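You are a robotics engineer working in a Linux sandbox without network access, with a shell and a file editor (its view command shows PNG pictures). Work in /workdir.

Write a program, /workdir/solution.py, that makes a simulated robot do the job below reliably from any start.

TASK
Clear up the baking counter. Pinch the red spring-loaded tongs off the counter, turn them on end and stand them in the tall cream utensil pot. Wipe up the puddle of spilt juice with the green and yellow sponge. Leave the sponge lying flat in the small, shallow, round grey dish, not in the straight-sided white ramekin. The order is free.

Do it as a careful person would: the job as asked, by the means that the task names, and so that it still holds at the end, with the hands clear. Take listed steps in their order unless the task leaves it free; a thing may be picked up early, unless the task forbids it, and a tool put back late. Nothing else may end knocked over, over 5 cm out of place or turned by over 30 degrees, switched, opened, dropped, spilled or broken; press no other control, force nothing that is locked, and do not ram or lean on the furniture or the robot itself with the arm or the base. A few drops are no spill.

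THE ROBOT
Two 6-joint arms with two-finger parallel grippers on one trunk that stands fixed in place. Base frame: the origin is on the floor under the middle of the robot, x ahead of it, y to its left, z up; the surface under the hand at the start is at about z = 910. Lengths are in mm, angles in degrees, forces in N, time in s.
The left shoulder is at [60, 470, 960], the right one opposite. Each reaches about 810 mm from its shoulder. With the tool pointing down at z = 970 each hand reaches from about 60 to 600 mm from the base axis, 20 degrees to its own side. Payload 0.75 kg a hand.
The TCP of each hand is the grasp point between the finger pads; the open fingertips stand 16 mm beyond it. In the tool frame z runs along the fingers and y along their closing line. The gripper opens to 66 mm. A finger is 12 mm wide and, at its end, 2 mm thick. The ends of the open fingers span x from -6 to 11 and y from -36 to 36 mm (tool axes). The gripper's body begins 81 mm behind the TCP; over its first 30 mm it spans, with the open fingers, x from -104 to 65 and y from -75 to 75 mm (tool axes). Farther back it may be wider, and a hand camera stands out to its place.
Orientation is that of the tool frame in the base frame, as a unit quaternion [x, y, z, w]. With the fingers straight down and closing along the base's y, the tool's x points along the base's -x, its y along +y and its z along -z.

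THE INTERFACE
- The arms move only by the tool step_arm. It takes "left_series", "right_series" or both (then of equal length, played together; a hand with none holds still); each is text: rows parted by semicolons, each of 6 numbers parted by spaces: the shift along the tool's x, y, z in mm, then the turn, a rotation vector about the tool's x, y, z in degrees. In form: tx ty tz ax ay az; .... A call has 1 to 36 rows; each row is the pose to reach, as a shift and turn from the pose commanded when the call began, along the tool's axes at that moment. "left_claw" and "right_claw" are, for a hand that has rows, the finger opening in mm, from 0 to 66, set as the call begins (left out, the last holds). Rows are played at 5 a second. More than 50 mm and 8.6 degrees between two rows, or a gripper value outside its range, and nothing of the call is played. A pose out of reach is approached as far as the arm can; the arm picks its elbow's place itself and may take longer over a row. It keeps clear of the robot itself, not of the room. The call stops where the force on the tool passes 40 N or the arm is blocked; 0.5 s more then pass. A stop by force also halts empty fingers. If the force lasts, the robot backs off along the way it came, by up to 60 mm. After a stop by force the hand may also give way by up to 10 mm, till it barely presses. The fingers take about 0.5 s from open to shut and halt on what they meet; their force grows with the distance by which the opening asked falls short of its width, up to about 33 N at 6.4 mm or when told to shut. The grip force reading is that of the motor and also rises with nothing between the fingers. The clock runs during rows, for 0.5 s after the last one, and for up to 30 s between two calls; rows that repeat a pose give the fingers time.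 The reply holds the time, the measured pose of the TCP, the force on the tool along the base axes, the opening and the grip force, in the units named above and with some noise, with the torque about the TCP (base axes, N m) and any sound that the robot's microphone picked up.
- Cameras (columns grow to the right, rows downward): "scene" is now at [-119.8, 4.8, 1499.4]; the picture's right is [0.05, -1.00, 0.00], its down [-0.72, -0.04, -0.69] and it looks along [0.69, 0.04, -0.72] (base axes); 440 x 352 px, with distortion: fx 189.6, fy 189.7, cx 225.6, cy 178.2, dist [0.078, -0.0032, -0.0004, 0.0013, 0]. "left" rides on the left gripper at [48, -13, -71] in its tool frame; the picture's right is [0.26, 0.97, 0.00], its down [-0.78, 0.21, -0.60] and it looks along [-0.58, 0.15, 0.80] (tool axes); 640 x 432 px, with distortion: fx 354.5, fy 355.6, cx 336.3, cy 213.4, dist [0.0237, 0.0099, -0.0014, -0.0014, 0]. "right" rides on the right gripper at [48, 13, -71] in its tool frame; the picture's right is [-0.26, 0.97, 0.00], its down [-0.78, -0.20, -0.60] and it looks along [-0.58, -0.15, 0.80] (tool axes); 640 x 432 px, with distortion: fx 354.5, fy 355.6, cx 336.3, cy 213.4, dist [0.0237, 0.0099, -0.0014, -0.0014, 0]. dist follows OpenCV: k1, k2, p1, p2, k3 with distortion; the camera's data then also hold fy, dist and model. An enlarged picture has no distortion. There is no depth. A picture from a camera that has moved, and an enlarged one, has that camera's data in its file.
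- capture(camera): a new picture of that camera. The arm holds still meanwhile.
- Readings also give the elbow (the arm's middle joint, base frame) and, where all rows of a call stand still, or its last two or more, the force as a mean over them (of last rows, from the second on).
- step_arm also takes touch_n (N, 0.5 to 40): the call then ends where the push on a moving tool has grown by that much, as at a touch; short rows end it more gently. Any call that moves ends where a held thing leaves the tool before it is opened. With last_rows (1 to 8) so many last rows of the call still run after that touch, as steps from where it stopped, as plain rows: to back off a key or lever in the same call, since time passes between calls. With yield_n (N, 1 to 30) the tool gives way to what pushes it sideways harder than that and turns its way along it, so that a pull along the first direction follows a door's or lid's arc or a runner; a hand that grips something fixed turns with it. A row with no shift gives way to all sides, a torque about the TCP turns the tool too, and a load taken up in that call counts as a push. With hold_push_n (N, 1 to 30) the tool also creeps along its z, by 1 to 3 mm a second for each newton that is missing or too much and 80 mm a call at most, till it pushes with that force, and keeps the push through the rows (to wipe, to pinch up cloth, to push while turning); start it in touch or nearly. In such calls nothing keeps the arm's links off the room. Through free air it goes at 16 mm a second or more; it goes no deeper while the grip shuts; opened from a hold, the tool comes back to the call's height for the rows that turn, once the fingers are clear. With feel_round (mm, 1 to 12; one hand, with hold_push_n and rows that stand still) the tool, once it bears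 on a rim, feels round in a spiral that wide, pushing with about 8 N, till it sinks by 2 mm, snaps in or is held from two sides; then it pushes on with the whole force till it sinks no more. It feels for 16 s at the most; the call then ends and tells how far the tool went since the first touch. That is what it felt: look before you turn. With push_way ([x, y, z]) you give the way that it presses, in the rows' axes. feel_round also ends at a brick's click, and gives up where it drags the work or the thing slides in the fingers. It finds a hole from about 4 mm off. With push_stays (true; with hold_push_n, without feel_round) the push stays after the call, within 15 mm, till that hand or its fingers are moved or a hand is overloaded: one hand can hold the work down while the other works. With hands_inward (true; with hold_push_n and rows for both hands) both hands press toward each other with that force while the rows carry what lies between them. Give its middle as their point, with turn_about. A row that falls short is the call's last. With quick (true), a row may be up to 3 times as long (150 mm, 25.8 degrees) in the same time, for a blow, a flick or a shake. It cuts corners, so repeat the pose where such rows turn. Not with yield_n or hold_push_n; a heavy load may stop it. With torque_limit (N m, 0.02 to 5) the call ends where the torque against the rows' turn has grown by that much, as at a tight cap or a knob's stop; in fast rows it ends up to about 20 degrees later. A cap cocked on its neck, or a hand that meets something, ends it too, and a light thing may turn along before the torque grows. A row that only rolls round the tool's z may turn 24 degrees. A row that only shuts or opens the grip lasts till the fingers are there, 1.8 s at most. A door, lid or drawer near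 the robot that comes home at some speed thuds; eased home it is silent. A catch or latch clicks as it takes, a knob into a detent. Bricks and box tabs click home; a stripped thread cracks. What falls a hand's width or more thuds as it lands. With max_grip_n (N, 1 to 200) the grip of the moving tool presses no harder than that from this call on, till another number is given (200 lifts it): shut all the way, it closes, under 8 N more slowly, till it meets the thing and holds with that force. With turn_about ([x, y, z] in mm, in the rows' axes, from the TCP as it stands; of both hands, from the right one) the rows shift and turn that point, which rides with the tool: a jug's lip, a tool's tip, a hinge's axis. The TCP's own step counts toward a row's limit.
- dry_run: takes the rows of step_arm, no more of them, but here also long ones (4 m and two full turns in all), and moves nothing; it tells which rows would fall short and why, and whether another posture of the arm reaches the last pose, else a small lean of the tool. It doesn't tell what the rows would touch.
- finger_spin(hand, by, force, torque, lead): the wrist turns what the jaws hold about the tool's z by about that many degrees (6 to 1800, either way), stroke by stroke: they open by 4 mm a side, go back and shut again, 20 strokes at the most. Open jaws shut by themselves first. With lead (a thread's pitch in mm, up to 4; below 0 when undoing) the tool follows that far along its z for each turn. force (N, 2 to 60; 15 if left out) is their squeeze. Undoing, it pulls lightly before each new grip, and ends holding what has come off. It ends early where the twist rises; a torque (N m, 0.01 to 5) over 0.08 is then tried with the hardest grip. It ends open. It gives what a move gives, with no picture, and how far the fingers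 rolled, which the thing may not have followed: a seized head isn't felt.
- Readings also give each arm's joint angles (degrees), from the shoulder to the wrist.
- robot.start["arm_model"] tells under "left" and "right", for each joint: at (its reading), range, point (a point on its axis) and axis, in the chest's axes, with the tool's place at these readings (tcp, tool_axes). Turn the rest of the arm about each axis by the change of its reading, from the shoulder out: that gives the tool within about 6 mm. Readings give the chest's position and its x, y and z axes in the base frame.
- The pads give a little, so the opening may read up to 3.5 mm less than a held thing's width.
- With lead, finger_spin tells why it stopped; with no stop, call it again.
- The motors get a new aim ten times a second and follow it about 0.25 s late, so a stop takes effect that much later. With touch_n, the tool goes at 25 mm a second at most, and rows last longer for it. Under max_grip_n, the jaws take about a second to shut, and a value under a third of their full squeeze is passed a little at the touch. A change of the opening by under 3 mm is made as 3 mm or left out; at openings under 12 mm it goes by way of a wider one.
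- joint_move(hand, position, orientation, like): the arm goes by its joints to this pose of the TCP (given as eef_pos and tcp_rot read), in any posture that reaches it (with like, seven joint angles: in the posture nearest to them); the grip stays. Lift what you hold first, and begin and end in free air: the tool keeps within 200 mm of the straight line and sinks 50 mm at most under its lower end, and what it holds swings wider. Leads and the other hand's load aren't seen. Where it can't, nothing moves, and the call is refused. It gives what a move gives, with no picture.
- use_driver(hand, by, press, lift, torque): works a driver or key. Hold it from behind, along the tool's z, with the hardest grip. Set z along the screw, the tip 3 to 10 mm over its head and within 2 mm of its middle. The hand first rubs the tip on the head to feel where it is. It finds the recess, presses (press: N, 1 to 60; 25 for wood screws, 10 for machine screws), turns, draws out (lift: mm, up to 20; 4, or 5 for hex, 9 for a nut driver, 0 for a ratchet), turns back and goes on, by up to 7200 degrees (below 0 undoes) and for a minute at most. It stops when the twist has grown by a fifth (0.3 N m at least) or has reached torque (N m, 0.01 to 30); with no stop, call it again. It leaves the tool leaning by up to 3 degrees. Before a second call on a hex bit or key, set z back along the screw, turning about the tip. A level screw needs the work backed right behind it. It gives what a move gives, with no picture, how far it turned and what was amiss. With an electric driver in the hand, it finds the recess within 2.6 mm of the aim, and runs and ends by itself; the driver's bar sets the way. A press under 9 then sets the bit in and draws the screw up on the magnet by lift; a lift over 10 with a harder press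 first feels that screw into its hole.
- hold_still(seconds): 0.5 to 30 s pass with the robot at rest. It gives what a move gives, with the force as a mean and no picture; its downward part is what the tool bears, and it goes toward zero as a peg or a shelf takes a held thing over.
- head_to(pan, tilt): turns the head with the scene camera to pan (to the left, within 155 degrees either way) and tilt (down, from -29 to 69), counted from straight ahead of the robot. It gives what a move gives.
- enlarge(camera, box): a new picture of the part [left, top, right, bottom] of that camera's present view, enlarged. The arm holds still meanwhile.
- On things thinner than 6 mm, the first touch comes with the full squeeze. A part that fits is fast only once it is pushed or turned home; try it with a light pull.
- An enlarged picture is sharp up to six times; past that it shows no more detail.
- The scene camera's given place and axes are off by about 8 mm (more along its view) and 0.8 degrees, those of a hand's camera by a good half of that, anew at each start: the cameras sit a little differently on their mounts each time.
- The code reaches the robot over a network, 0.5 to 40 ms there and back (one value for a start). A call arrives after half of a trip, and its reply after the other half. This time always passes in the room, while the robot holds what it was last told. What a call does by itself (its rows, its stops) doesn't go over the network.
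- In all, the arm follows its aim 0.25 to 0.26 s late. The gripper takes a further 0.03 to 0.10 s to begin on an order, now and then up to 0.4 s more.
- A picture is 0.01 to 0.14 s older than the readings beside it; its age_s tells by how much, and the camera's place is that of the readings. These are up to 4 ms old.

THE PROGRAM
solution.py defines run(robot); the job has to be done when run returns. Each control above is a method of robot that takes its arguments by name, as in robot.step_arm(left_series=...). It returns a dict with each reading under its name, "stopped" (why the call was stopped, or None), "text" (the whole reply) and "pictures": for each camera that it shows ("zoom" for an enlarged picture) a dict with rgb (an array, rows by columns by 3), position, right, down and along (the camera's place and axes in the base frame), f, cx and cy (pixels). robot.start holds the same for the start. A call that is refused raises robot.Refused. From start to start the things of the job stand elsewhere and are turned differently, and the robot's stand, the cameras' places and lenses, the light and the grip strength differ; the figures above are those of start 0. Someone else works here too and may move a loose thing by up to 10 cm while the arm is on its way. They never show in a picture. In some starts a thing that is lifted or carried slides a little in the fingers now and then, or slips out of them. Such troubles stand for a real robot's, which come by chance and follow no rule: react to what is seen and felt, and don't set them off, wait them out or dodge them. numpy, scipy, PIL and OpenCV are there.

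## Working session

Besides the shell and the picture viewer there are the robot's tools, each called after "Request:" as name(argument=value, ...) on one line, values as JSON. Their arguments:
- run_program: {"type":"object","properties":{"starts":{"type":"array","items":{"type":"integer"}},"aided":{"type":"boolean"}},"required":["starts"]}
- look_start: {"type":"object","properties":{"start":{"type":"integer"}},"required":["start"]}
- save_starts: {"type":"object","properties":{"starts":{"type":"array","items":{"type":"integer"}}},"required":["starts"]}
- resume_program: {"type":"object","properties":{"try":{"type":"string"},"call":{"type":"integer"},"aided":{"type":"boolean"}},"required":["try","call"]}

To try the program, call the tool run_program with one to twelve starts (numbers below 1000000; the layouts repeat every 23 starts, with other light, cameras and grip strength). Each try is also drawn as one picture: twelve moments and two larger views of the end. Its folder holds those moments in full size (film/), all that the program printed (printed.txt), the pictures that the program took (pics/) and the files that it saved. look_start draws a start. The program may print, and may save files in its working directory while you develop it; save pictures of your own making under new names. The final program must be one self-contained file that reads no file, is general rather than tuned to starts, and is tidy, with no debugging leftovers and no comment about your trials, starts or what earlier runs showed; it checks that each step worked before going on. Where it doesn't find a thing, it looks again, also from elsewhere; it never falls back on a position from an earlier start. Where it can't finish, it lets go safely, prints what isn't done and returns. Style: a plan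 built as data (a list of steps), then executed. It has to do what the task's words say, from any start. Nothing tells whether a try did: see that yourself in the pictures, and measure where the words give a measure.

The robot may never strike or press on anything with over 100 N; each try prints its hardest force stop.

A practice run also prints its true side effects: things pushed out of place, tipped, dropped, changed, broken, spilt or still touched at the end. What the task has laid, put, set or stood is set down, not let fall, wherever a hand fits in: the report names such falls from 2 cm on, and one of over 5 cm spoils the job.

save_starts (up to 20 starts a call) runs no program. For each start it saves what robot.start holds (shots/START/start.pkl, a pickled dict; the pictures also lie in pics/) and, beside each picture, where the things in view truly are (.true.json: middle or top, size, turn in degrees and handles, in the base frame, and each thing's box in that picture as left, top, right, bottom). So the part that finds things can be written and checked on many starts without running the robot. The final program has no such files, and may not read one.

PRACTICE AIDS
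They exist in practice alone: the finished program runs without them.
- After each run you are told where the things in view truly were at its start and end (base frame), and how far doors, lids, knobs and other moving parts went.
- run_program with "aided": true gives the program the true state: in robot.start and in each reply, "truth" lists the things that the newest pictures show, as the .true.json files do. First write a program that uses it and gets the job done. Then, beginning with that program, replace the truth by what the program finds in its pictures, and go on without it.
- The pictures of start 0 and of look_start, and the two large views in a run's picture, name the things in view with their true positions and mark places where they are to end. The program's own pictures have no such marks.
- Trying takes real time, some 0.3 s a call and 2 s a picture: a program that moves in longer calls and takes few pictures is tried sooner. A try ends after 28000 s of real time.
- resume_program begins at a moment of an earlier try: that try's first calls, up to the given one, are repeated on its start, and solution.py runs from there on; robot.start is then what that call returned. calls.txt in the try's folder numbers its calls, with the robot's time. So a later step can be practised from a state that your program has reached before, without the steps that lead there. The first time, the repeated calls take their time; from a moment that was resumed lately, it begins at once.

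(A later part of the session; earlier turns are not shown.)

```bash
cd /workdir && ls && wc -l src/* && cat src/a_head.py src/b_vision.py
```

```text
__pycache__
dev
pics
runs
shots
solution.py
src
start0
view
  128 src/a_head.py
  399 src/b_vision.py
  248 src/c_arm.py
  532 src/d_job.py
   28 src/z_dev.py
 1335 total
"""Clears up the baking counter: wipes up the juice, lays the sponge in the dish, stands the tongs in the pot.

The head camera maps the counter. The grain of the counter in that map tells where a hand's camera truly is, and the
fingertips in its picture tell how it sits on the gripper. All places are in the map's frame, in mm and degrees.
"""
from collections import Counter
from copy import copy
from dataclasses import dataclass
from functools import cached_property
from itertools import product
from typing import Callable

import cv2
import numpy as np
from scipy import ndimage
from scipy.optimize import least_squares
from scipy.spatial.transform import Rotation

COUNTER = 910.0
WORK_X, WORK_Y = (170, 660), (-580, 620)
X, Y, Z = np.eye(3)


class Trouble(Exception):
    """A step did not work."""


# ---------------------------------------------------------------- geometry

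def shift(x=0.0, y=0.0, z=0.0):
    pose = np.eye(4)
    pose[:3, 3] = x, y, z
    return pose


def turn(axis, degrees):
    pose = np.eye(4)
    pose[:3, :3] = cv2.Rodrigues(np.radians(degrees) * np.asarray(axis, float))[0]
    return pose


def frame(position, rotation):
    pose = shift(*position)
    pose[:3, :3] = rotation.as_matrix()
    return pose


def inverse(pose):
    return np.linalg.inv(pose)


def raised(pose, height):
    return shift(z=height) @ pose


def carry(pose, points):
    return np.asarray(points, float) @ pose[:3, :3].T + pose[:3, 3]


def offset(start, end):
    """The shift and the turn (a rotation vector) from one pose to another, along the base axes."""
    rotation = Rotation.from_matrix(end[:3, :3] @ start[:3, :3].T)
    return np.r_[end[:3, 3] - start[:3, 3], rotation.as_rotvec(degrees=True)]


def nudged(pose, change):
    """The pose, shifted and turned about its own origin by an offset."""
    result = pose.copy()
    result[:3, :3] = cv2.Rodrigues(np.radians(change[3:]))[0] @ pose[:3, :3]
    result[:3, 3] += change[:3]
    return result


def length(vectors):
    return np.linalg.norm(vectors, axis=-1)


def line(start, end, mm=20, degrees=6):
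    """Poses on the straight way from one pose to another, that far apart at most."""
    step = offset(start, end)
    count = int(max(length(step[:3]) / mm, length(step[3:]) / degrees)) + 1
    return [nudged(start, step * share) for share in np.linspace(0, 1, count + 1)[1:]]


def heading_of(pose):
    return np.degrees(np.arctan2(pose[1, 0], pose[0, 0]))


def on_counter(spot):
    """The frame of a thing that stands at (x, y, heading)."""
    return shift(spot[0], spot[1], COUNTER) @ turn(Z, spot[2])


def placed(spots, points):
    """A thing's points in the base frame, for each of many spots."""
    spots = np.atleast_2d(spots)
    cos, sin = np.cos(np.radians(spots[:, 2:])), np.sin(np.radians(spots[:, 2:]))
    x, y, z = points.T
    return np.stack([spots[:, :1] + cos * x - sin * y, spots[:, 1:2] + sin * x + cos * y, COUNTER + z + 0 * cos], -1)


def grid(*axes):
    return np.stack(np.meshgrid(*axes, indexing="ij"), -1).astype(float)


def search(score, start, stages):
    """Coarse-to-fine grid search; a stage is (reach, step) for each parameter. Gives the best and its score."""
    best = np.asarray(start, float)
    for stage in stages:
        trials = best + grid(*[np.arange(-reach, reach + step / 2, step) for reach, step in stage]).reshape(-1, len(best))
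        scores = np.concatenate([score(part) for part in np.array_split(trials, len(trials) // 4000 + 1)])
        best = trials[scores.argmax()]
    return best, scores.max()


def ramp(values, low, high):
    return np.clip((values - low) / (high - low), 0, 1)


def ring(radius, height, count=40):
    angles = np.linspace(0, 2 * np.pi, count, endpoint=False)
    return np.c_[radius * np.cos(angles), radius * np.sin(angles), np.full(count, height)]


def slab(long, wide, heights, corner):
    """Points round a box with rounded upright edges."""
    rims = np.vstack([ring(corner, height, 16) @ turn(Z, 11.25)[:3, :3] for height in heights])
    return rims + np.sign(rims) * [long / 2 - corner, wide / 2 - corner, 0]


# ---------------------------------------------------------------- pictures

class View:
    """A picture as a pinhole camera takes it, with its colours measured against that of the counter."""

    def __init__(self, picture):
        axes = np.column_stack([picture[name] for name in ("right", "down", "along")])
        self.pose = frame(picture["position"], Rotation.from_matrix(axes))
        self.lens = np.array([[picture["f"], 0, picture["cx"]],
                              [0, picture.get("fy", picture["f"]), picture["cy"]], [0, 0, 1.0]])
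        self.rgb = np.ascontiguousarray(picture["rgb"], np.float32)
        self.seen = np.ones(self.rgb.shape[:2], np.float32)
        if "dist" in picture:
            bend = np.asarray(picture["dist"], float)
            self.rgb, self.seen = cv2.undistort(self.rgb, self.lens, bend), cv2.undistort(self.seen, self.lens, bend)
        self.white = None

    @property
    def eye(self):
        return self.pose[:3, 3]

    def pixels(self, points):
        local = (points - self.eye) @ self.pose[:3, :3]
        depth = local[..., 2:]
        pixels = local[..., :2] / np.maximum(depth, 1) * np.diag(self.lens)[:2] + self.lens[:2, 2]
        return np.where(depth > 1, np.clip(pixels, -9999, 9999), -9999).astype(np.float32)

    def rays(self, pixels):
        local = (np.asarray(pixels, float) - self.lens[:2, 2]) / np.diag(self.lens)[:2]
        return local @ self.pose[:3, :2].T + self.pose[:3, 2]

    def on_level(self, pixels, height):
        """Where the pixels' rays meet the level that high over the counter."""
        rays = self.rays(pixels)
        return self.eye + rays * (COUNTER + height - self.eye[2]) / np.minimum(rays[..., 2:], -1e-3)

    def sample(self, layer, points):
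        """A layer of the picture at a two-dimensional array of points; zero outside the picture."""
        return cv2.remap(layer, self.pixels(points), None, cv2.INTER_LINEAR)

    def shows(self, points):
        return self.sample(self.seen, points) > 0.99

    def hide(self, points, spare=4):
        """Takes the silhouette of a convex body out of what the picture shows."""
        pixels = self.pixels(points)
        pixels = pixels[pixels[:, 0] > -9999].astype(np.int32)
        if len(pixels):
            hull = cv2.convexHull(pixels)
            cv2.fillConvexPoly(self.seen, hull, 0)
            cv2.polylines(self.seen, [hull], True, 0, 2 * spare)

    def hide_balls(self, balls):
        depths = (balls[:, :3] - self.eye) @ self.pose[:3, 2]
        for pixel, depth, radius in zip(self.pixels(balls[:, :3]), depths, balls[:, 3]):
            if depth > 2 * radius:
                cv2.circle(self.seen, pixel.astype(int).tolist(), int(self.lens[0, 0] * radius / depth) + 2, 0, -1)

    def without(self, mask):
        view = copy(self)
        view.seen = self.seen * (cv2.dilate(mask.astype(np.uint8), np.ones((7, 7), np.uint8)) == 0)
        return view

    def balance(self, points, otherwise=None):
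        """Takes the colour at these points of the counter as the picture's reference."""
        colours = self.sample(self.rgb, points)[self.shows(points)]
        self.white = np.median(colours, 0) if len(colours) > 30 or otherwise is None else otherwise

    @cached_property
    def tones(self):
        """Redness, yellowness and brightness, all zero on the bare counter."""
        logs = np.log((cv2.GaussianBlur(self.rgb, (0, 0), 0.7) + 4) / (self.white + 4)).astype(np.float32)
        return logs[..., 0] - logs[..., 1], logs[..., 1] - logs[..., 2], logs.mean(2)

    @cached_property
    def red(self):
        redness, yellowness, _ = self.tones
        return np.minimum(ramp(redness, 0.15, 0.4), ramp(redness - yellowness, 0.25, 0.55)) * self.seen

    @cached_property
    def spongy(self):
        redness, yellowness, _ = self.tones
        return np.minimum(ramp(-redness, 0.04, 0.22), ramp(yellowness - redness, 0.22, 0.48))

    @cached_property
    def juicy(self):
        redness, yellowness, brightness = self.tones
        return np.min([ramp(yellowness, 0.05, 0.19), ramp(-yellowness, -0.7, -0.5), ramp(brightness, 0.02, 0.2),
                       ramp(redness, -0.06, 0.02), ramp(-redness, -0.35, -0.25)], 0)

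    @cached_property
    def grey(self):
        redness, yellowness, brightness = self.tones
        return (-redness - yellowness) / 0.25 * ramp(brightness, -0.6, -0.2) * (1 - self.spongy)

    @cached_property
    def cream(self):
        redness, _, brightness = self.tones
        return (np.maximum(brightness, 0) / 0.9 - redness / 0.4) * (1 - self.spongy)


def stitched(views):
    """One view from several enlarged pictures that a camera took from the same place."""
    focus = max(view.lens[0, 0] for view in views)
    corners = np.vstack([(np.array([[0, 0], view.seen.shape[::-1]]) - view.lens[:2, 2]) * focus / view.lens[0, 0]
                         for view in views])
    low, size = corners.min(0), np.ptp(corners, axis=0).astype(int)
    whole = View(dict(zip(("right", "down", "along"), views[0].pose[:3, :3].T), position=views[0].eye, f=focus,
                      cx=-low[0], cy=-low[1], rgb=np.zeros((size[1], size[0], 3))))
    whole.seen[:] = 0
    for view in views:
        warp = whole.lens @ inverse(view.lens)
        part = cv2.warpPerspective(cv2.erode(view.seen, np.ones((5, 5)), borderValue=0), warp, tuple(size)) > 0.99
        whole.rgb[part] = cv2.warpPerspective(view.rgb, warp, tuple(size), flags=cv2.INTER_CUBIC)[part].clip(0)
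        whole.seen[part] = 1
    return whole


class CounterMap:
    """The grain of the counter, seen from above at a millimetre a cell."""

    cells = grid(np.arange(*WORK_X), np.arange(*WORK_Y), [COUNTER])[:, :, 0]

    def __init__(self, view):
        self.grain, self.bare = self.grain_in(view, self.cells)

    @staticmethod
    def grain_in(view, cells):
        redness, yellowness, brightness = (cv2.blur(view.sample(tone, cells), (3, 3)) for tone in view.tones)
        shown = view.shows(cells)
        bare = (abs(redness) < 0.17) & (abs(yellowness) < 0.2) & (brightness > -0.8) & (brightness < 0.55)
        bare = cv2.morphologyEx(bare.astype(np.uint8), cv2.MORPH_CLOSE, np.ones((5, 5), np.uint8)) & shown
        bare = cv2.erode(bare, np.ones((7, 7), np.uint8)).astype(np.float32)
        shade = np.log(view.sample(view.rgb, cells).sum(2) + 12) * bare
        fine, coarse = (cv2.GaussianBlur(shade, (0, 0), blur) / (cv2.GaussianBlur(bare, (0, 0), blur) + 1e-4)
                        for blur in (1.2, 7))
        return np.clip(fine - coarse, -0.15, 0.15) * bare, bare

    def bare_points(self):
        return self.cells[::10, ::10][self.bare[::10, ::10] > 0][None]

    def clutter(self, view):
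        """Posts for whatever else the view shows at the back of the counter, the taller the farther inside it."""
        covered = ((self.bare == 0) & view.shows(self.cells) & (self.cells[..., 0] > 350)).astype(np.uint8)
        for operation, size in ((cv2.MORPH_OPEN, 15), (cv2.MORPH_CLOSE, 31)):
            covered = cv2.morphologyEx(covered, operation, np.ones((size, size), np.uint8))
        depths = ndimage.distance_transform_edt(covered)[::-20, ::20]
        cells = self.cells[::-20, ::20][depths > 6]
        return np.c_[cells[:, :2], np.full(len(cells), 12), 20 + 2 * depths[depths > 6]]

    def matches(self, view, half, reach):
        """Pairs of counter points: where the view puts a patch of grain, and where the map has it."""
        grain, bare = self.grain_in(view, self.cells)
        full = cv2.blur(bare, (2 * half, 2 * half))[half:-half:half, half:-half:half] > 0.65
        pairs = []
        for row, column in (np.argwhere(full) + 1) * half:
            top, left = max(row - half - reach, 0), max(column - half - reach, 0)
            window = self.grain[top:row + half + reach, left:column + half + reach]
            patch = grain[row - half:row + half, column - half:column + half]
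            fit = cv2.matchTemplate(window, patch, cv2.TM_CCOEFF_NORMED)
            i, j = np.unravel_index(fit.argmax(), fit.shape)
            if fit[i, j] > 0.4 and 0 < i < fit.shape[0] - 1 and 0 < j < fit.shape[1] - 1:
                peak = [(a - c) / (2 * (a - 2 * b + c) - 1e-9) for a, b, c in (fit[i - 1:i + 2, j], fit[i, j - 1:j + 2])]
                moved = np.array([top + i + half - row, left + j + half - column]) + peak
                pairs.append([self.cells[row, column], self.cells[row, column] + [*moved, 0]])
        return np.array(pairs).reshape(-1, 2, 3)

    def locate(self, view):
        """Corrects the view's pose by the grain that it shows. Tells whether that worked."""
        given, change = view.pose, np.zeros(6)
        for half, reach in ((22, 40), (16, 12), (14, 5)):
            pairs = self.matches(view, half, reach)
            if len(pairs) >= 8:
                flat = np.ascontiguousarray(pairs[..., :2].swapaxes(0, 1))
                pairs = pairs[cv2.estimateAffine2D(*flat, ransacReprojThreshold=4)[1].ravel() > 0]
            if len(pairs) < 8:
                view.pose = given
                return False
            pixels = view.pixels(pairs[:, 0])

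            def misfit(trial):
                view.pose = nudged(given, trial)
                return np.r_[(view.on_level(pixels, 0) - pairs[:, 1])[:, :2].ravel(), trial / [8, 8, 8, 2, 2, 2]]

            change = least_squares(misfit, change, loss="soft_l1").x
            errors = length(misfit(change)[:-6].reshape(-1, 2))
        if np.sum(errors < 1.5) < 14 or length(change[:3]) > 50 or length(change[3:]) > 12:
            view.pose = given
        return view.pose is not given


# ---------------------------------------------------------------- finding things

SPONGE_LONG, SPONGE_WIDE, SPONGE_HIGH = 95.0, 64.0, 32.0
POT_RADIUS, POT_HIGH, POT_FLOOR = 55.0, 130.0, 5.0
DISH_RADIUS, DISH_HIGH = 45.0, 31.0
TONGS_LONG, TONGS_HIGH = 264.0, 30.0

SPONGE_BODY = slab(SPONGE_LONG, SPONGE_WIDE, (2, SPONGE_HIGH), 7)
ON_SIDE = shift(z=SPONGE_WIDE / 2) @ turn(X, 90) @ shift(z=-SPONGE_HIGH / 2)
POT_BODY = np.vstack([ring(POT_RADIUS - 3, 2), ring(POT_RADIUS, POT_HIGH)])
DISH_BODY = np.vstack([ring(24, 0), ring(38, 13), ring(DISH_RADIUS, DISH_HIGH)])


def outline(view, body, spot, count=72):
    """Points along the silhouette of a convex body and level normals that point out of it, in the body's frame."""
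    eye = carry(inverse(on_counter(spot)), view.eye)
    shadow = (eye + (body - eye) * eye[2] / np.maximum(eye[2] - body[:, 2:], 5))[:, :2].astype(np.float32)
    order = cv2.convexHull(shadow, returnPoints=False).ravel()
    order = np.r_[order, order[0]]
    sides = np.diff(shadow[order], axis=0)
    run = np.r_[0, np.cumsum(length(np.diff(body[order], axis=0)))]
    at = (np.arange(count) + 0.5) * run[-1] / count
    points = np.column_stack([np.interp(at, run, values) for values in body[order].T])
    along = sides[np.searchsorted(run, at) - 1]
    return points, np.c_[along[:, 1], -along[:, 0], np.zeros(count)] / length(along)[:, None]


def contrast(view, layer, points, normals, width):
    """Scores spots by how much stronger the layer is just inside an outline than just outside it."""
    def score(spots):
        inner, outer = placed(spots, points - width * normals), placed(spots, points + width * normals)
        step = np.clip(view.sample(layer, inner) - view.sample(layer, outer), -1, 1)
        return np.mean(step * view.shows(inner) * view.shows(outer), 1)
    return score


def snap(view, layer, body, spot, reach):
    """Fits a body's outline to the nearest edges of a layer. Gives the spot and the share of what shows that fits."""
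    points, normals = outline(view, body, spot)
    steps = np.linspace(-reach, reach, 33)
    probes = carry(on_counter(spot), points[:, None] + steps[:, None] * normals[:, None])
    fall = -ndimage.gaussian_filter1d(view.sample(layer, probes), 1.5, axis=1, order=1, mode="nearest")
    strongest = np.maximum(fall - 0.5 * fall.max(1, keepdims=True), 0)
    shown = view.shows(probes).all(1)
    found = shown & (fall.max(1) * 32 / reach > 0.3)
    if found.sum() < 10:
        return spot, 0.0
    edges = (strongest @ steps)[found] / strongest.sum(1)[found]
    points, normals = points[found], normals[found]
    lever = np.radians(points[:, 0] * normals[:, 1] - points[:, 1] * normals[:, 0])
    effect = np.c_[normals[:, :2], lever, np.ones(len(lever))]
    fit = least_squares(lambda x: np.r_[effect @ x - edges, x * [0.1, 0.1, 0.1, 1]], np.zeros(4), loss="soft_l1",
                        f_scale=0.5)
    share = np.sum(abs(fit.fun[:-4]) < 2) / max(shown.sum(), len(shown) / 2)
    return np.r_[carry(on_counter(spot), [*fit.x[:2], 0])[:2], spot[2] + fit.x[2]], share


def fit_body(view, layer, body, seeds, spread, headings):
    """The spot near one of the seeds where a body's silhouette shows best, and the share of it that shows."""
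    coarse = [search(contrast(view, layer, *outline(view, body, seed, 40), 5), seed, [[(spread, 5), (spread, 5), headings]])
              for seed in seeds]
    fits = []
    for spot, _ in sorted(coarse, key=lambda found: -found[1])[:3]:
        for reach in (8, 5, 4):
            spot, share = snap(view, layer, body, spot, reach)
        fits.append((spot, share))
    return max(fits, key=lambda found: found[1], default=(None, 0.0))


def blobs(view, layer, height, least, join=1):
    """The patches of a layer over the work area, as points on a level; largest first."""
    cells = grid(np.arange(WORK_X[0] - 60, WORK_X[1], 2), np.arange(*WORK_Y, 2), [COUNTER + height])[:, :, 0]
    mask = (view.sample(layer, cells) > 0.5) & view.shows(cells)
    labels, count = ndimage.label(cv2.dilate(mask.astype(np.uint8), np.ones((join, join), np.uint8)))
    areas = 4 * np.bincount(labels[mask], minlength=count + 1)
    return [cells[mask & (labels == label)][:, :2] for label in np.argsort(-areas)[:6] if areas[label] >= least]


def round_seeds(view, height):
    seeds = grid(np.arange(WORK_X[0] + 70, WORK_X[1], 60), np.arange(WORK_Y[0] + 50, WORK_Y[1], 60), [0]).reshape(-1, 3)
    return seeds[view.shows(placed(seeds, np.array([[0, 0, height]])))[:, 0]]


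def find_pot(view):
    spot, share = fit_body(view, view.cream, POT_BODY, round_seeds(view, POT_HIGH / 2), 30, (0, 1))
    return on_counter([*spot[:2], 0]) if share > 0.5 else None


def find_dish(view):
    view = view.without(view.spongy > 0.5)
    spot, share = fit_body(view, view.grey, DISH_BODY, round_seeds(view, DISH_HIGH), 30, (0, 1))
    return on_counter([*spot[:2], 0]) if share > 0.55 else None


def find_sponge(view, lift=0.0):
    """The frame of the sponge, lying flat or on its side, that high over the counter."""
    seeds = [(*points.mean(0), heading) for points in blobs(view, view.spongy, lift + SPONGE_HIGH, 1200)[:2]
             for heading in range(0, 180, 45)]
    best, found = 0.45, None
    for posture in (shift(z=lift), raised(ON_SIDE, lift)):
        spot, share = fit_body(view, view.spongy, carry(posture, SPONGE_BODY), seeds, 35, (22.5, 7.5))
        note("   sponge fit", spot, round(share, 2))
        if share > best:
            best, found = share + 0.15, on_counter(spot) @ posture
    return found


def held_sponge(view, place):
    """Corrects the frame of the level sponge in the fingers."""
    spot, lift = np.r_[place[:2, 3], heading_of(place)], place[2, 3] - COUNTER
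    seen, share = fit_body(view, view.spongy, SPONGE_BODY + lift * Z, [spot], 20, (10, 5))
    note("   held sponge", seen - spot, round(share, 2))
    return shift(*(seen - spot)[:2]) @ place if share > 0.35 else place


def find_juice(view):
    """Points all over the puddle."""
    return next(iter(blobs(view, cv2.GaussianBlur(view.juicy, (0, 0), 1.5), 0, 1800)), None)


def tongs_arms(places, heights):
    """Points on both arms of the open tongs; their frame has its origin at the hinge and its x toward the tips."""
    return np.array([[s, side * (5.5 + 0.108 * s), z] for s in places for side in (-1, 1) for z in heights])


TONGS_RED = np.vstack([tongs_arms(np.r_[22:164:10, 214:262:7], (9, 15, 21)), ring(7, 29, 6), ring(6, 15, 6) - 13 * X])
TONGS_NOT_RED = np.vstack([tongs_arms([171, 180, 192, 202, 270, 276], (15,)), [[s, 0, 15] for s in range(150, 250, 20)]])


def find_tongs(view):
    red = cv2.GaussianBlur(view.red, (0, 0), 1.0)

    def score(spots):
        return view.sample(red, placed(spots, TONGS_RED)).mean(1) - 0.4 * view.sample(red, placed(spots, TONGS_NOT_RED)).mean(1)

    fits = []
    for points in blobs(view, red, TONGS_HIGH / 2, 300, join=30):
        middle = points.mean(0)
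        axis = np.linalg.svd(points - middle, full_matrices=False)[2][0]
        for way in (axis, -axis):
            heading = np.degrees(np.arctan2(way[1], way[0]))

            def about_middle(trials):
                angles = np.radians(heading + trials[:, 2])
                ways = np.c_[np.cos(angles), np.sin(angles)]
                return np.c_[middle + ways * trials[:, :1] + ways[:, ::-1] * [-1, 1] * trials[:, 1:2], np.degrees(angles)]

            best, fit = search(lambda trials: score(about_middle(trials)), [-125, 0, 0],
                               [[(80, 8), (24, 3), (12, 1.5)], [(8, 1), (3, 0.75), (1.5, 0.3)]])
            fits.append((about_middle(best[None])[0], fit))
    spot, fit = max(fits, key=lambda found: found[1], default=(None, 0.0))
    if fit < 0.3:
        return None
    shown = view.shows(placed(spot, TONGS_RED)).mean()
    return on_counter(spot) if fit > 0.55 * shown else None


# The shut tongs from the side, as (along, across, 0).
SHUT_RED = np.array([[s, z, 0] for s in np.r_[22:164:10, 218:258:6] for z in (-7, 0, 7)])
SHUT_NOT_RED = np.array([[s, z, 0] for s in range(25, 265, 20) for z in (-18, 18)] +
                        [[s, z, 0] for s in (8, 170, 176, 190, 202, 268, 272) for z in (-3, 3)])


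def held_tongs(view, place, pinch):
    """Corrects the frame of the shut tongs for a slide and a swing about the point where they are pinched."""
    plane = place @ shift(pinch, 0, TONGS_HIGH / 2) @ turn(X, 90) @ shift(z=-COUNTER)
    red = cv2.GaussianBlur(view.red, (0, 0), 1.0)

    def score(spots):
        inside, outside = (view.sample(red, carry(plane, placed(spots, points - pinch * X))).mean(1)
                           for points in (SHUT_RED, SHUT_NOT_RED))
        return inside - outside - length(spots) / 2000

    spot, fit = search(score, (0, 0, 0), [[(75, 5), (20, 4), (60, 3)], [(5, 1), (4, 1), (3, 0.5)]])
    note("   held tongs", spot, round(float(fit), 2))
    return plane @ on_counter(spot) @ turn(X, -90) @ shift(-pinch, 0, -TONGS_HIGH / 2) if fit > 0.35 else None


def tongs_stand_in(view, pot):
    """Whether a red handle rises out of the pot."""
    heights = np.arange(POT_HIGH + 10, POT_HIGH + 100, 10)

    def score(trials):
        across = trials[:, None, :2] + trials[:, None, 2:] * (heights[:, None] - POT_HIGH)
        return view.sample(view.red, carry(pot, np.dstack([across, np.broadcast_to(heights, across.shape[:2])]))).mean(1)

    best, fit = search(score, np.zeros(4), [[(40, 20), (44, 4), (0.5, 0.25), (0.5, 0.05)]])
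    note("   tongs in pot", best, fit)
    return fit > 0.7


@dataclass(frozen=True, eq=False)
class Thing:
    """A thing of the job: how to find it, its outline, and upright posts (x, y, radius, height) that cover it."""
    name: str
    find: Callable
    body: np.ndarray
    posts: np.ndarray


POT = Thing("pot", find_pot, POT_BODY, np.array([[0, 0, POT_RADIUS, POT_HIGH]]))
DISH = Thing("dish", find_dish, DISH_BODY, np.array([[0, 0, DISH_RADIUS, DISH_HIGH]]))
SPONGE = Thing("sponge", find_sponge, SPONGE_BODY,
               np.array([[x, y, 19, SPONGE_HIGH] for x in (-31, 0, 31) for y in (-15, 15)]))
TONGS = Thing("tongs", find_tongs, tongs_arms((-20, TONGS_LONG), (0, TONGS_HIGH)),
              np.array([[x, y, 16, TONGS_HIGH] for x, y, _ in tongs_arms(range(-5, 260, 26), (0,)) * [1, 0.6, 1]]))
```

```bash
cd /workdir && cat src/c_arm.py src/z_dev.py dev/build.sh dev/p.sh dev/lib.py
```

```text
# ---------------------------------------------------------------- arms

OPEN = 66.0
TIP_X, TIP_Z = 3.0, 16.5
DOWN = turn(Y, 180)

# By how many degrees each joint trails its command, going down and going up.
DRAG = np.array([[-0.2, -1.8, -0.4, -0.2, -0.3, -0.2], [0.2, 0.1, 0.4, 0.2, 0.1, 0.2]])

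# Balls (x, y, z, radius) that cover the open gripper, in tool axes.
FINGER_BALLS = np.array([[x, side * y, z, radius] for side in (-1, 1) for x, y, z, radius in
                         ((3, 35, 11, 6), (3, 38, -6, 11), (-8, 43, -28, 13), (14, 43, -28, 13),
                          (-14, 46, -54, 15), (20, 46, -54, 15))], float)
BODY_BALLS = np.array([[0, y, -87, 24] for y in (-56, -28, 0, 28, 56)] +
                      [[52, y, -79, 15] for y in (-13, 13)] +
                      [[x, y, z, 22] for x, z in ((-92, -118), (-62, -122)) for y in (-8, 8)] +
                      [[-8, 0, -120, 35], [0, 0, -160, 42], [0, 0, -200, 36]], float)

# The edges round the end of a finger, as the hand's camera sees them: (x, z) on the finger's inner face.
NEAR_FINGER_EDGE = np.array([[24.2, -25.5], [8.7, 16.9], [-1.9, 17.1], [-4.3, -11.1]])
FAR_FINGER_EDGE = np.array([[16.2, -15.2], [8.5, 16.9], [-1.7, 16.9], [-7.2, -9.4]])


def gaps(poses, balls, posts):
    """The least gap between the balls at each pose and upright posts (x, y, radius, height over the counter)."""
    poses, posts = np.reshape(poses, (-1, 4, 4)), np.reshape(posts, (-1, 4))
    posts = posts[length(posts[:, None, :2] - poses[:, :2, 3]).min(1) - posts[:, 2] < 230]
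    centres = (balls[:, :3] @ poses[:, :3, :3].swapaxes(1, 2) + poses[:, None, :3, 3])[:, :, None]
    beside = np.hypot(centres[..., 0] - posts[:, 0], centres[..., 1] - posts[:, 1]) - posts[:, 2]
    above = centres[..., 2] - COUNTER - posts[:, 3]
    distance = np.hypot(np.maximum(beside, 0), np.maximum(above, 0)) + np.minimum(np.maximum(beside, above), 0)
    return (distance - balls[:, 3:]).min((1, 2), initial=999)


def paced(poses, speed):
    """A pose for each row of a move through these poses that starts and ends gently; speed is in mm a second."""
    legs = [offset(start, end) for start, end in zip(poses, poses[1:])]
    times = np.cumsum([0] + [max(length(leg[:3]), 5 * length(leg[3:]), 1e-6) * 5 / speed for leg in legs])
    paces = np.ones(int(np.ceil(times[-1])) + (times[-1] > 2))
    paces[[0, -1]] = 0.5
    rows = []
    for time in np.cumsum(paces) / paces.sum() * times[-1]:
        leg = min(np.searchsorted(times, time), len(legs)) - 1
        rows.append(nudged(poses[leg], legs[leg] * (time - times[leg]) / (times[leg + 1] - times[leg])))
    return rows


class Linkage:
    """The kinematics of an arm, with the elbow up and the wrist bent forward."""

    def __init__(self, model, chest):
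        tool = frame(np.add(model["tcp"], chest), Rotation.from_matrix(np.transpose(model["tool_axes"])))
        self.shoulder, elbow, wrist = np.add(model["point"], chest)[[1, 3, 5]]
        self.upper, self.fore, self.hand = length([elbow - self.shoulder, wrist - elbow, tool[:3, 3] - wrist])
        self.zero = np.zeros(6)
        self.zero[1:3] = self.joints(tool)[1:3] - np.array(model["at"])[[1, 3]]
        self.limits = np.array(model["range"], float)[[0, 1, 3, 4, 5, 6]]
        self.limits[[2, 4], 0] = 15, 10

    def joints(self, pose):
        reach = pose[:3, 3] - self.hand * pose[:3, 2] - self.shoulder
        bend = np.arccos(np.clip((reach @ reach - self.upper ** 2 - self.fore ** 2) / (2 * self.upper * self.fore), -1, 1))
        lean = (np.arctan2(length(reach[:2]), reach[2])
                - np.arctan2(self.fore * np.sin(bend), self.upper + self.fore * np.cos(bend)))
        swing, lean, bend = np.degrees([np.arctan2(reach[1], reach[0]), lean, bend])
        wrist = (turn(Z, swing) @ turn(Y, lean + bend))[:3, :3].T @ pose[:3, :3]
        angles = (np.arctan2(wrist[1, 2], wrist[0, 2]), np.arccos(np.clip(wrist[2, 2], -1, 1)),
                  np.arctan2(wrist[2, 1], -wrist[2, 0]))
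        return np.array([swing, lean, bend, *np.degrees(angles)]) - self.zero

    def pose(self, joints):
        swing, lean, bend, roll, pitch, spin = joints + self.zero
        return (shift(*self.shoulder) @ turn(Z, swing) @ turn(Y, lean) @ shift(z=self.upper) @ turn(Y, bend)
                @ shift(z=self.fore) @ turn(Z, roll) @ turn(Y, pitch) @ shift(z=self.hand) @ turn(Z, spin))


class Hand:
    """One arm with its gripper and camera. Poses are true ones, in the map's frame, unless they are called read."""

    def __init__(self, robot, side):
        self.robot, self.side = robot, side
        self.linkage = Linkage(robot.start["arm_model"][side], robot.start["chest position"])
        self.rest = shift(280, self.linkage.shoulder[1] * 0.85, COUNTER + 230) @ DOWN
        self.take(robot.start)
        self.aim = self.read
        self.error, self.drag = np.zeros(6), DRAG.copy()
        view = View(robot.start["pictures"][side])
        self.mount = self.given_mount = inverse(self.read) @ view.pose
        self.finger_views = [view] if self.is_open else []
        self.white = None
        self.load = self.grip = self.took_at = None

    def take(self, reply):
        self.read = frame(reply[f"{self.side}_eef_pos"], Rotation.from_quat(reply[f"{self.side}_tcp_rot"]))
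        self.width, self.grip_force = reply[f"{self.side}_width"], reply[f"{self.side}_grip_force"]
        self.elbow = np.array(reply[f"{self.side}_elbow"])

    @property
    def pose(self):
        return nudged(self.read, self.error)

    @property
    def is_open(self):
        return self.width > OPEN - 2

    @property
    def load_place(self):
        return self.pose @ inverse(self.grip)

    def front_balls(self):
        """Balls that cover the fingers as they stand and what they hold, in tool axes."""
        balls = FINGER_BALLS - np.sign(FINGER_BALLS[:, 1:2]) * [0, (OPEN - self.width) / 2, 0, 0]
        if self.load:
            x, y, radius, height = self.load.posts.T
            balls = np.vstack([balls, np.c_[carry(inverse(self.grip), np.c_[x, y, height / 2]), radius]])
        return balls

    def arm_balls(self):
        """Balls that cover the gripper and the forearm, in the base frame."""
        balls = np.vstack([self.front_balls()[:len(FINGER_BALLS)], BODY_BALLS])
        centres = carry(self.pose, balls[:, :3])
        return np.c_[np.vstack([centres, np.linspace(centres[-1], self.elbow, 8)]), np.r_[balls[:, 3], [45] * 8]]

    def joints(self, pose):
        return self.linkage.joints(nudged(pose, -self.error))

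    def leeway(self, poses):
        """By how many degrees each pose keeps off the joints' ends, the stretched arm and the straight wrist."""
        joints = np.array([self.joints(pose) for pose in poses])
        return np.minimum(joints - self.linkage.limits[:, 0], self.linkage.limits[:, 1] - joints).min(1)

    def sweep(self, start, end):
        """Poses along the way on which all joints turn evenly from one pose to another."""
        first, last = self.joints(start), self.joints(end)
        count = int(np.max(abs(last - first) / [4, 4, 6, 8, 8, 10])) + 3
        return [nudged(self.linkage.pose(joints), self.error) for joints in np.linspace(first, last, count)[1:]]

    def play(self, aims, claw=None):
        """Commands read poses, a row each. Gives why the hand did not get to the last, or None."""
        for first in range(0, len(aims), 36):
            part, back = aims[first:first + 36], inverse(self.aim)
            rows = ";".join(" ".join(f"{value:.2f}" for value in offset(np.eye(4), back @ aim)) for aim in part)
            jaws = {} if claw is None else {f"{self.side}_claw": claw}
            reply = self.robot.step_arm(**{f"{self.side}_series": rows}, **jaws)
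            self.take(reply)
            note("play", self.robot.n, self.side, len(part), "->", self.pose[:3, 3], "lag", offset(self.read, part[-1])[:3], "f", reply[f"{self.side}_wrist_force"], "w", self.width, self.grip_force, reply["stopped"] or "")
            if "now the measured one" in reply["text"]:
                self.aim = self.read
            elif reply["stopped"] or "short by" in reply["text"]:
                way = [aim for start, end in zip([self.aim] + part, part) for aim in line(start, end, 4, 1)]
                self.aim = min(way, key=lambda aim: length(offset(aim, self.read) * [1, 1, 1, 3, 3, 3]))
            else:
                self.aim = part[-1]
                continue
            return reply["stopped"] or "it cannot reach that far"
        return None

    def move(self, *poses, speed=150, touching=False):
        """Goes through the poses in straight lines. Each joint's command leads it by what friction holds it back."""
        reached = self.linkage.joints(self.read)
        lead, going, aims = self.linkage.joints(self.aim) - reached, np.zeros(6), [self.aim]
        for pose in paced([self.pose, *poses], speed):
            joints = self.joints(pose)
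            moves = abs(joints - reached) > 0.1
            going[moves], reached[moves] = np.sign(joints - reached)[moves], joints[moves]
            lead[going < 0], lead[going > 0] = self.drag[0, going < 0], self.drag[1, going > 0]
            aims += line(aims[-1], self.linkage.pose(joints + lead), 46, 8)
        stop = self.play(aims[1:] + aims[-1:])
        note("   left", offset(self.pose, poses[-1]))
        self.check_load()
        if stop:
            raise Trouble(f"the {self.side} hand was held up: {stop}")
        if not touching:
            lag = self.linkage.joints(self.aim) - self.linkage.joints(self.read)
            self.drag += 0.7 * np.array([going < 0, going > 0]) * (np.clip(lag, DRAG - 1.5, DRAG + 1.5) - self.drag)

    def settle(self, pose, within=2.5, speed=80):
        """Goes to a pose, and takes out what is left of the way down to so many mm."""
        for _ in range(3):
            self.move(pose, speed=speed)
            if np.all(abs(offset(self.pose, pose)[:3]) < within):
                break

    def jaws(self, opening, rows=3):
        self.play([self.aim] * rows, claw=opening)

    def grasp(self, thing, grip, opening):
        """Shuts the fingers on a thing; grip is the tool's pose in that thing's frame."""
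        self.jaws(opening, rows=5)
        self.load, self.grip, self.took_at = thing, grip, self.pose
        self.check_load()

    def check_load(self):
        if self.load and self.grip_force < 2.5:
            name, self.load = self.load.name, None
            raise Trouble(f"the fingers do not have the {name}")

    def release(self, *openings):
        self.load = None
        for opening in (*openings, OPEN):
            self.jaws(opening)

    def look(self, counter):
        """A picture from the hand's camera; the grain of the counter in it corrects the hand's pose."""
        view = View(self.robot.capture(camera=self.side)["pictures"][self.side])
        if len(self.finger_views) < 3 and self.is_open:
            self.finger_views.append(view)
            self.find_mount()
        view.pose = self.pose @ self.mount
        for side in (-1, 1):
            finger = [[x, side * (self.width / 2 + y), z] for x, y, z in
                      (*product((-3, 10), (0, 3), (18,)), *product((-24, 30), (0, 22), (-48,)))]
            view.hide(carry(self.pose, finger), 5)
        view.balance(counter.bare_points(), self.white)
        self.white = view.white
        if counter.locate(view):
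            self.error = offset(self.read, view.pose @ inverse(self.mount))
            note("look", self.side, "error", self.error, "at", self.pose[:3, 3])
        return view

    def find_mount(self):
        """Finds how the camera sits on the gripper from where the ends of the open fingers show in its pictures."""
        view = self.finger_views[-1]
        view.pose = self.given_mount
        near = np.sign(view.eye[1])
        points, normals = [], []
        for side, edge in ((near, NEAR_FINGER_EDGE), (-near, FAR_FINGER_EDGE)):
            corners = np.insert(edge, 1, side * OPEN / 2, axis=1)
            pixels = view.pixels(corners)
            for k in range(3):
                across = (pixels[k + 1] - pixels[k])[::-1] * [1, -1]
                across *= np.sign(across @ (pixels[k] + pixels[k + 1] - pixels[0] - pixels[3])) / length(across)
                points.append(np.linspace(corners[k], corners[k + 1], 14)[1:-1])
                normals.append(np.tile(across, (12, 1)))
        points, normals = np.vstack(points), np.vstack(normals).astype(np.float32)
        shade = np.log(cv2.GaussianBlur(np.mean([each.rgb[..., 0] for each in self.finger_views], 0), (0, 0), 0.8) + 8)

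        def score(shifts, width):
            pixels = view.pixels(points - shifts[:, None])
            outer, inner = (cv2.remap(shade, pixels + way * normals, None, cv2.INTER_LINEAR) for way in (width, -width))
            return np.tanh((outer - inner) / 0.5).mean(1)

        rough, _ = search(lambda shifts: score(shifts, 3.5) - (length(shifts) / 50) ** 2, np.zeros(3), [[(16, 1)] * 3])
        best, _ = search(lambda shifts: score(shifts, 1.2), rough, [[(3, 0.3)] * 3])
        note("mount", best, round(float(_), 2))
        self.mount = shift(*best) @ self.given_mount


# ---- development hooks
import pickle
np.set_printoptions(suppress=True, linewidth=250, precision=1)
def note(*a): print(*a)
class Tap:
    def __init__(s, robot): s.r = robot; s.start = robot.start; s.Refused = robot.Refused; s.log = []; s.n = 0; s.last = {}
    def __getattr__(s, name):
        def call(**kw):
            rep = getattr(s.r, name)(**kw); s.n += 1
            s.log.append((name, kw, rep))
            if "sound" in rep["text"] or "heard" in rep["text"]: print("   #%d" % s.n, [l for l in rep["text"].split("\n") if "sound" in l or "heard" in l])
            if rep.get("pictures"):
                for t in rep.get("truth", []):
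                    if t["name"] in ("tongs", "sponge", "soap dish", "utensil pot"):
                        key = (t["centre"], t.get("yaw"), t.get("tilt"), t.get("top_z"), t.get("foot_top_z"))
                        if s.last.get(t["name"]) != key: print("   #%d truth" % s.n, t["name"], *key)
                        s.last[t["name"]] = key
            return rep
        return call
_run = run
def run(robot):
    tap = Tap(robot)
    try: _run(tap)
    finally:
        pickle.dump(dict(start=robot.start, log=tap.log), open("log.pkl", "wb"))
        print("\n" * 3 + "." * 1000)
#!/bin/bash
cd /workdir
if [ "$1" = final ]; then cat src/a_head.py src/b_vision.py src/c_arm.py src/d_job.py | grep -v '^ *note(' > solution.py
else cat src/a_head.py src/b_vision.py src/c_arm.py src/d_job.py src/z_dev.py > solution.py; fi
python3 -m py_compile solution.py
#!/bin/bash
# print latest run's log for a start
d=$(ls -d /workdir/runs/*_start$1 | tail -1); echo $d; grep -v '^\.\.\.' $d/printed.txt | grep -v '^$' | cut -c1-${2:-200}
import sys, pickle, glob, os
import numpy as np, cv2
sys.path.insert(0, '/workdir')
import solution as S
from solution import *
def load(run): return pickle.load(open(f'/workdir/runs/{run}/log.pkl','rb'))
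def mosaic(run):
    L = load(run)['log']
    zs = [e['pic'] for e in L if e['tag']=='map'] if isinstance(L[0],dict) else [r['pictures']['zoom'] for n,k,r in L if n=='enlarge'][:4]
    v = stitched([View(z) for z in zs])
    v.balance(grid(np.arange(300, 550, 10), np.arange(-400, 400, 10), [COUNTER])[:, :, 0])
    return v
def top(v, layer, x=(230,560), y=(-330,30), h=0):
    cells = grid(np.arange(x[1],x[0],-1), np.arange(y[1],y[0],-1), [COUNTER+h])[:,:,0]
    return v.sample(layer, cells)
def tile(ims, cols):
    h=max(i.shape[0] for i in ims); w=max(i.shape[1] for i in ims)
    rows=(len(ims)+cols-1)//cols
    out=np.zeros((rows*h,cols*w,3),np.uint8)
    for k,i in enumerate(ims):
        if i.ndim==2: i=np.dstack([i]*3)
        out[k//cols*h:k//cols*h+i.shape[0], k%cols*w:k%cols*w+i.shape[1]]=np.clip(i,0,255)
    return out
def save(im, name='m1'): cv2.imwrite(f'/workdir/view/{name}.png', im[...,::-1])
```

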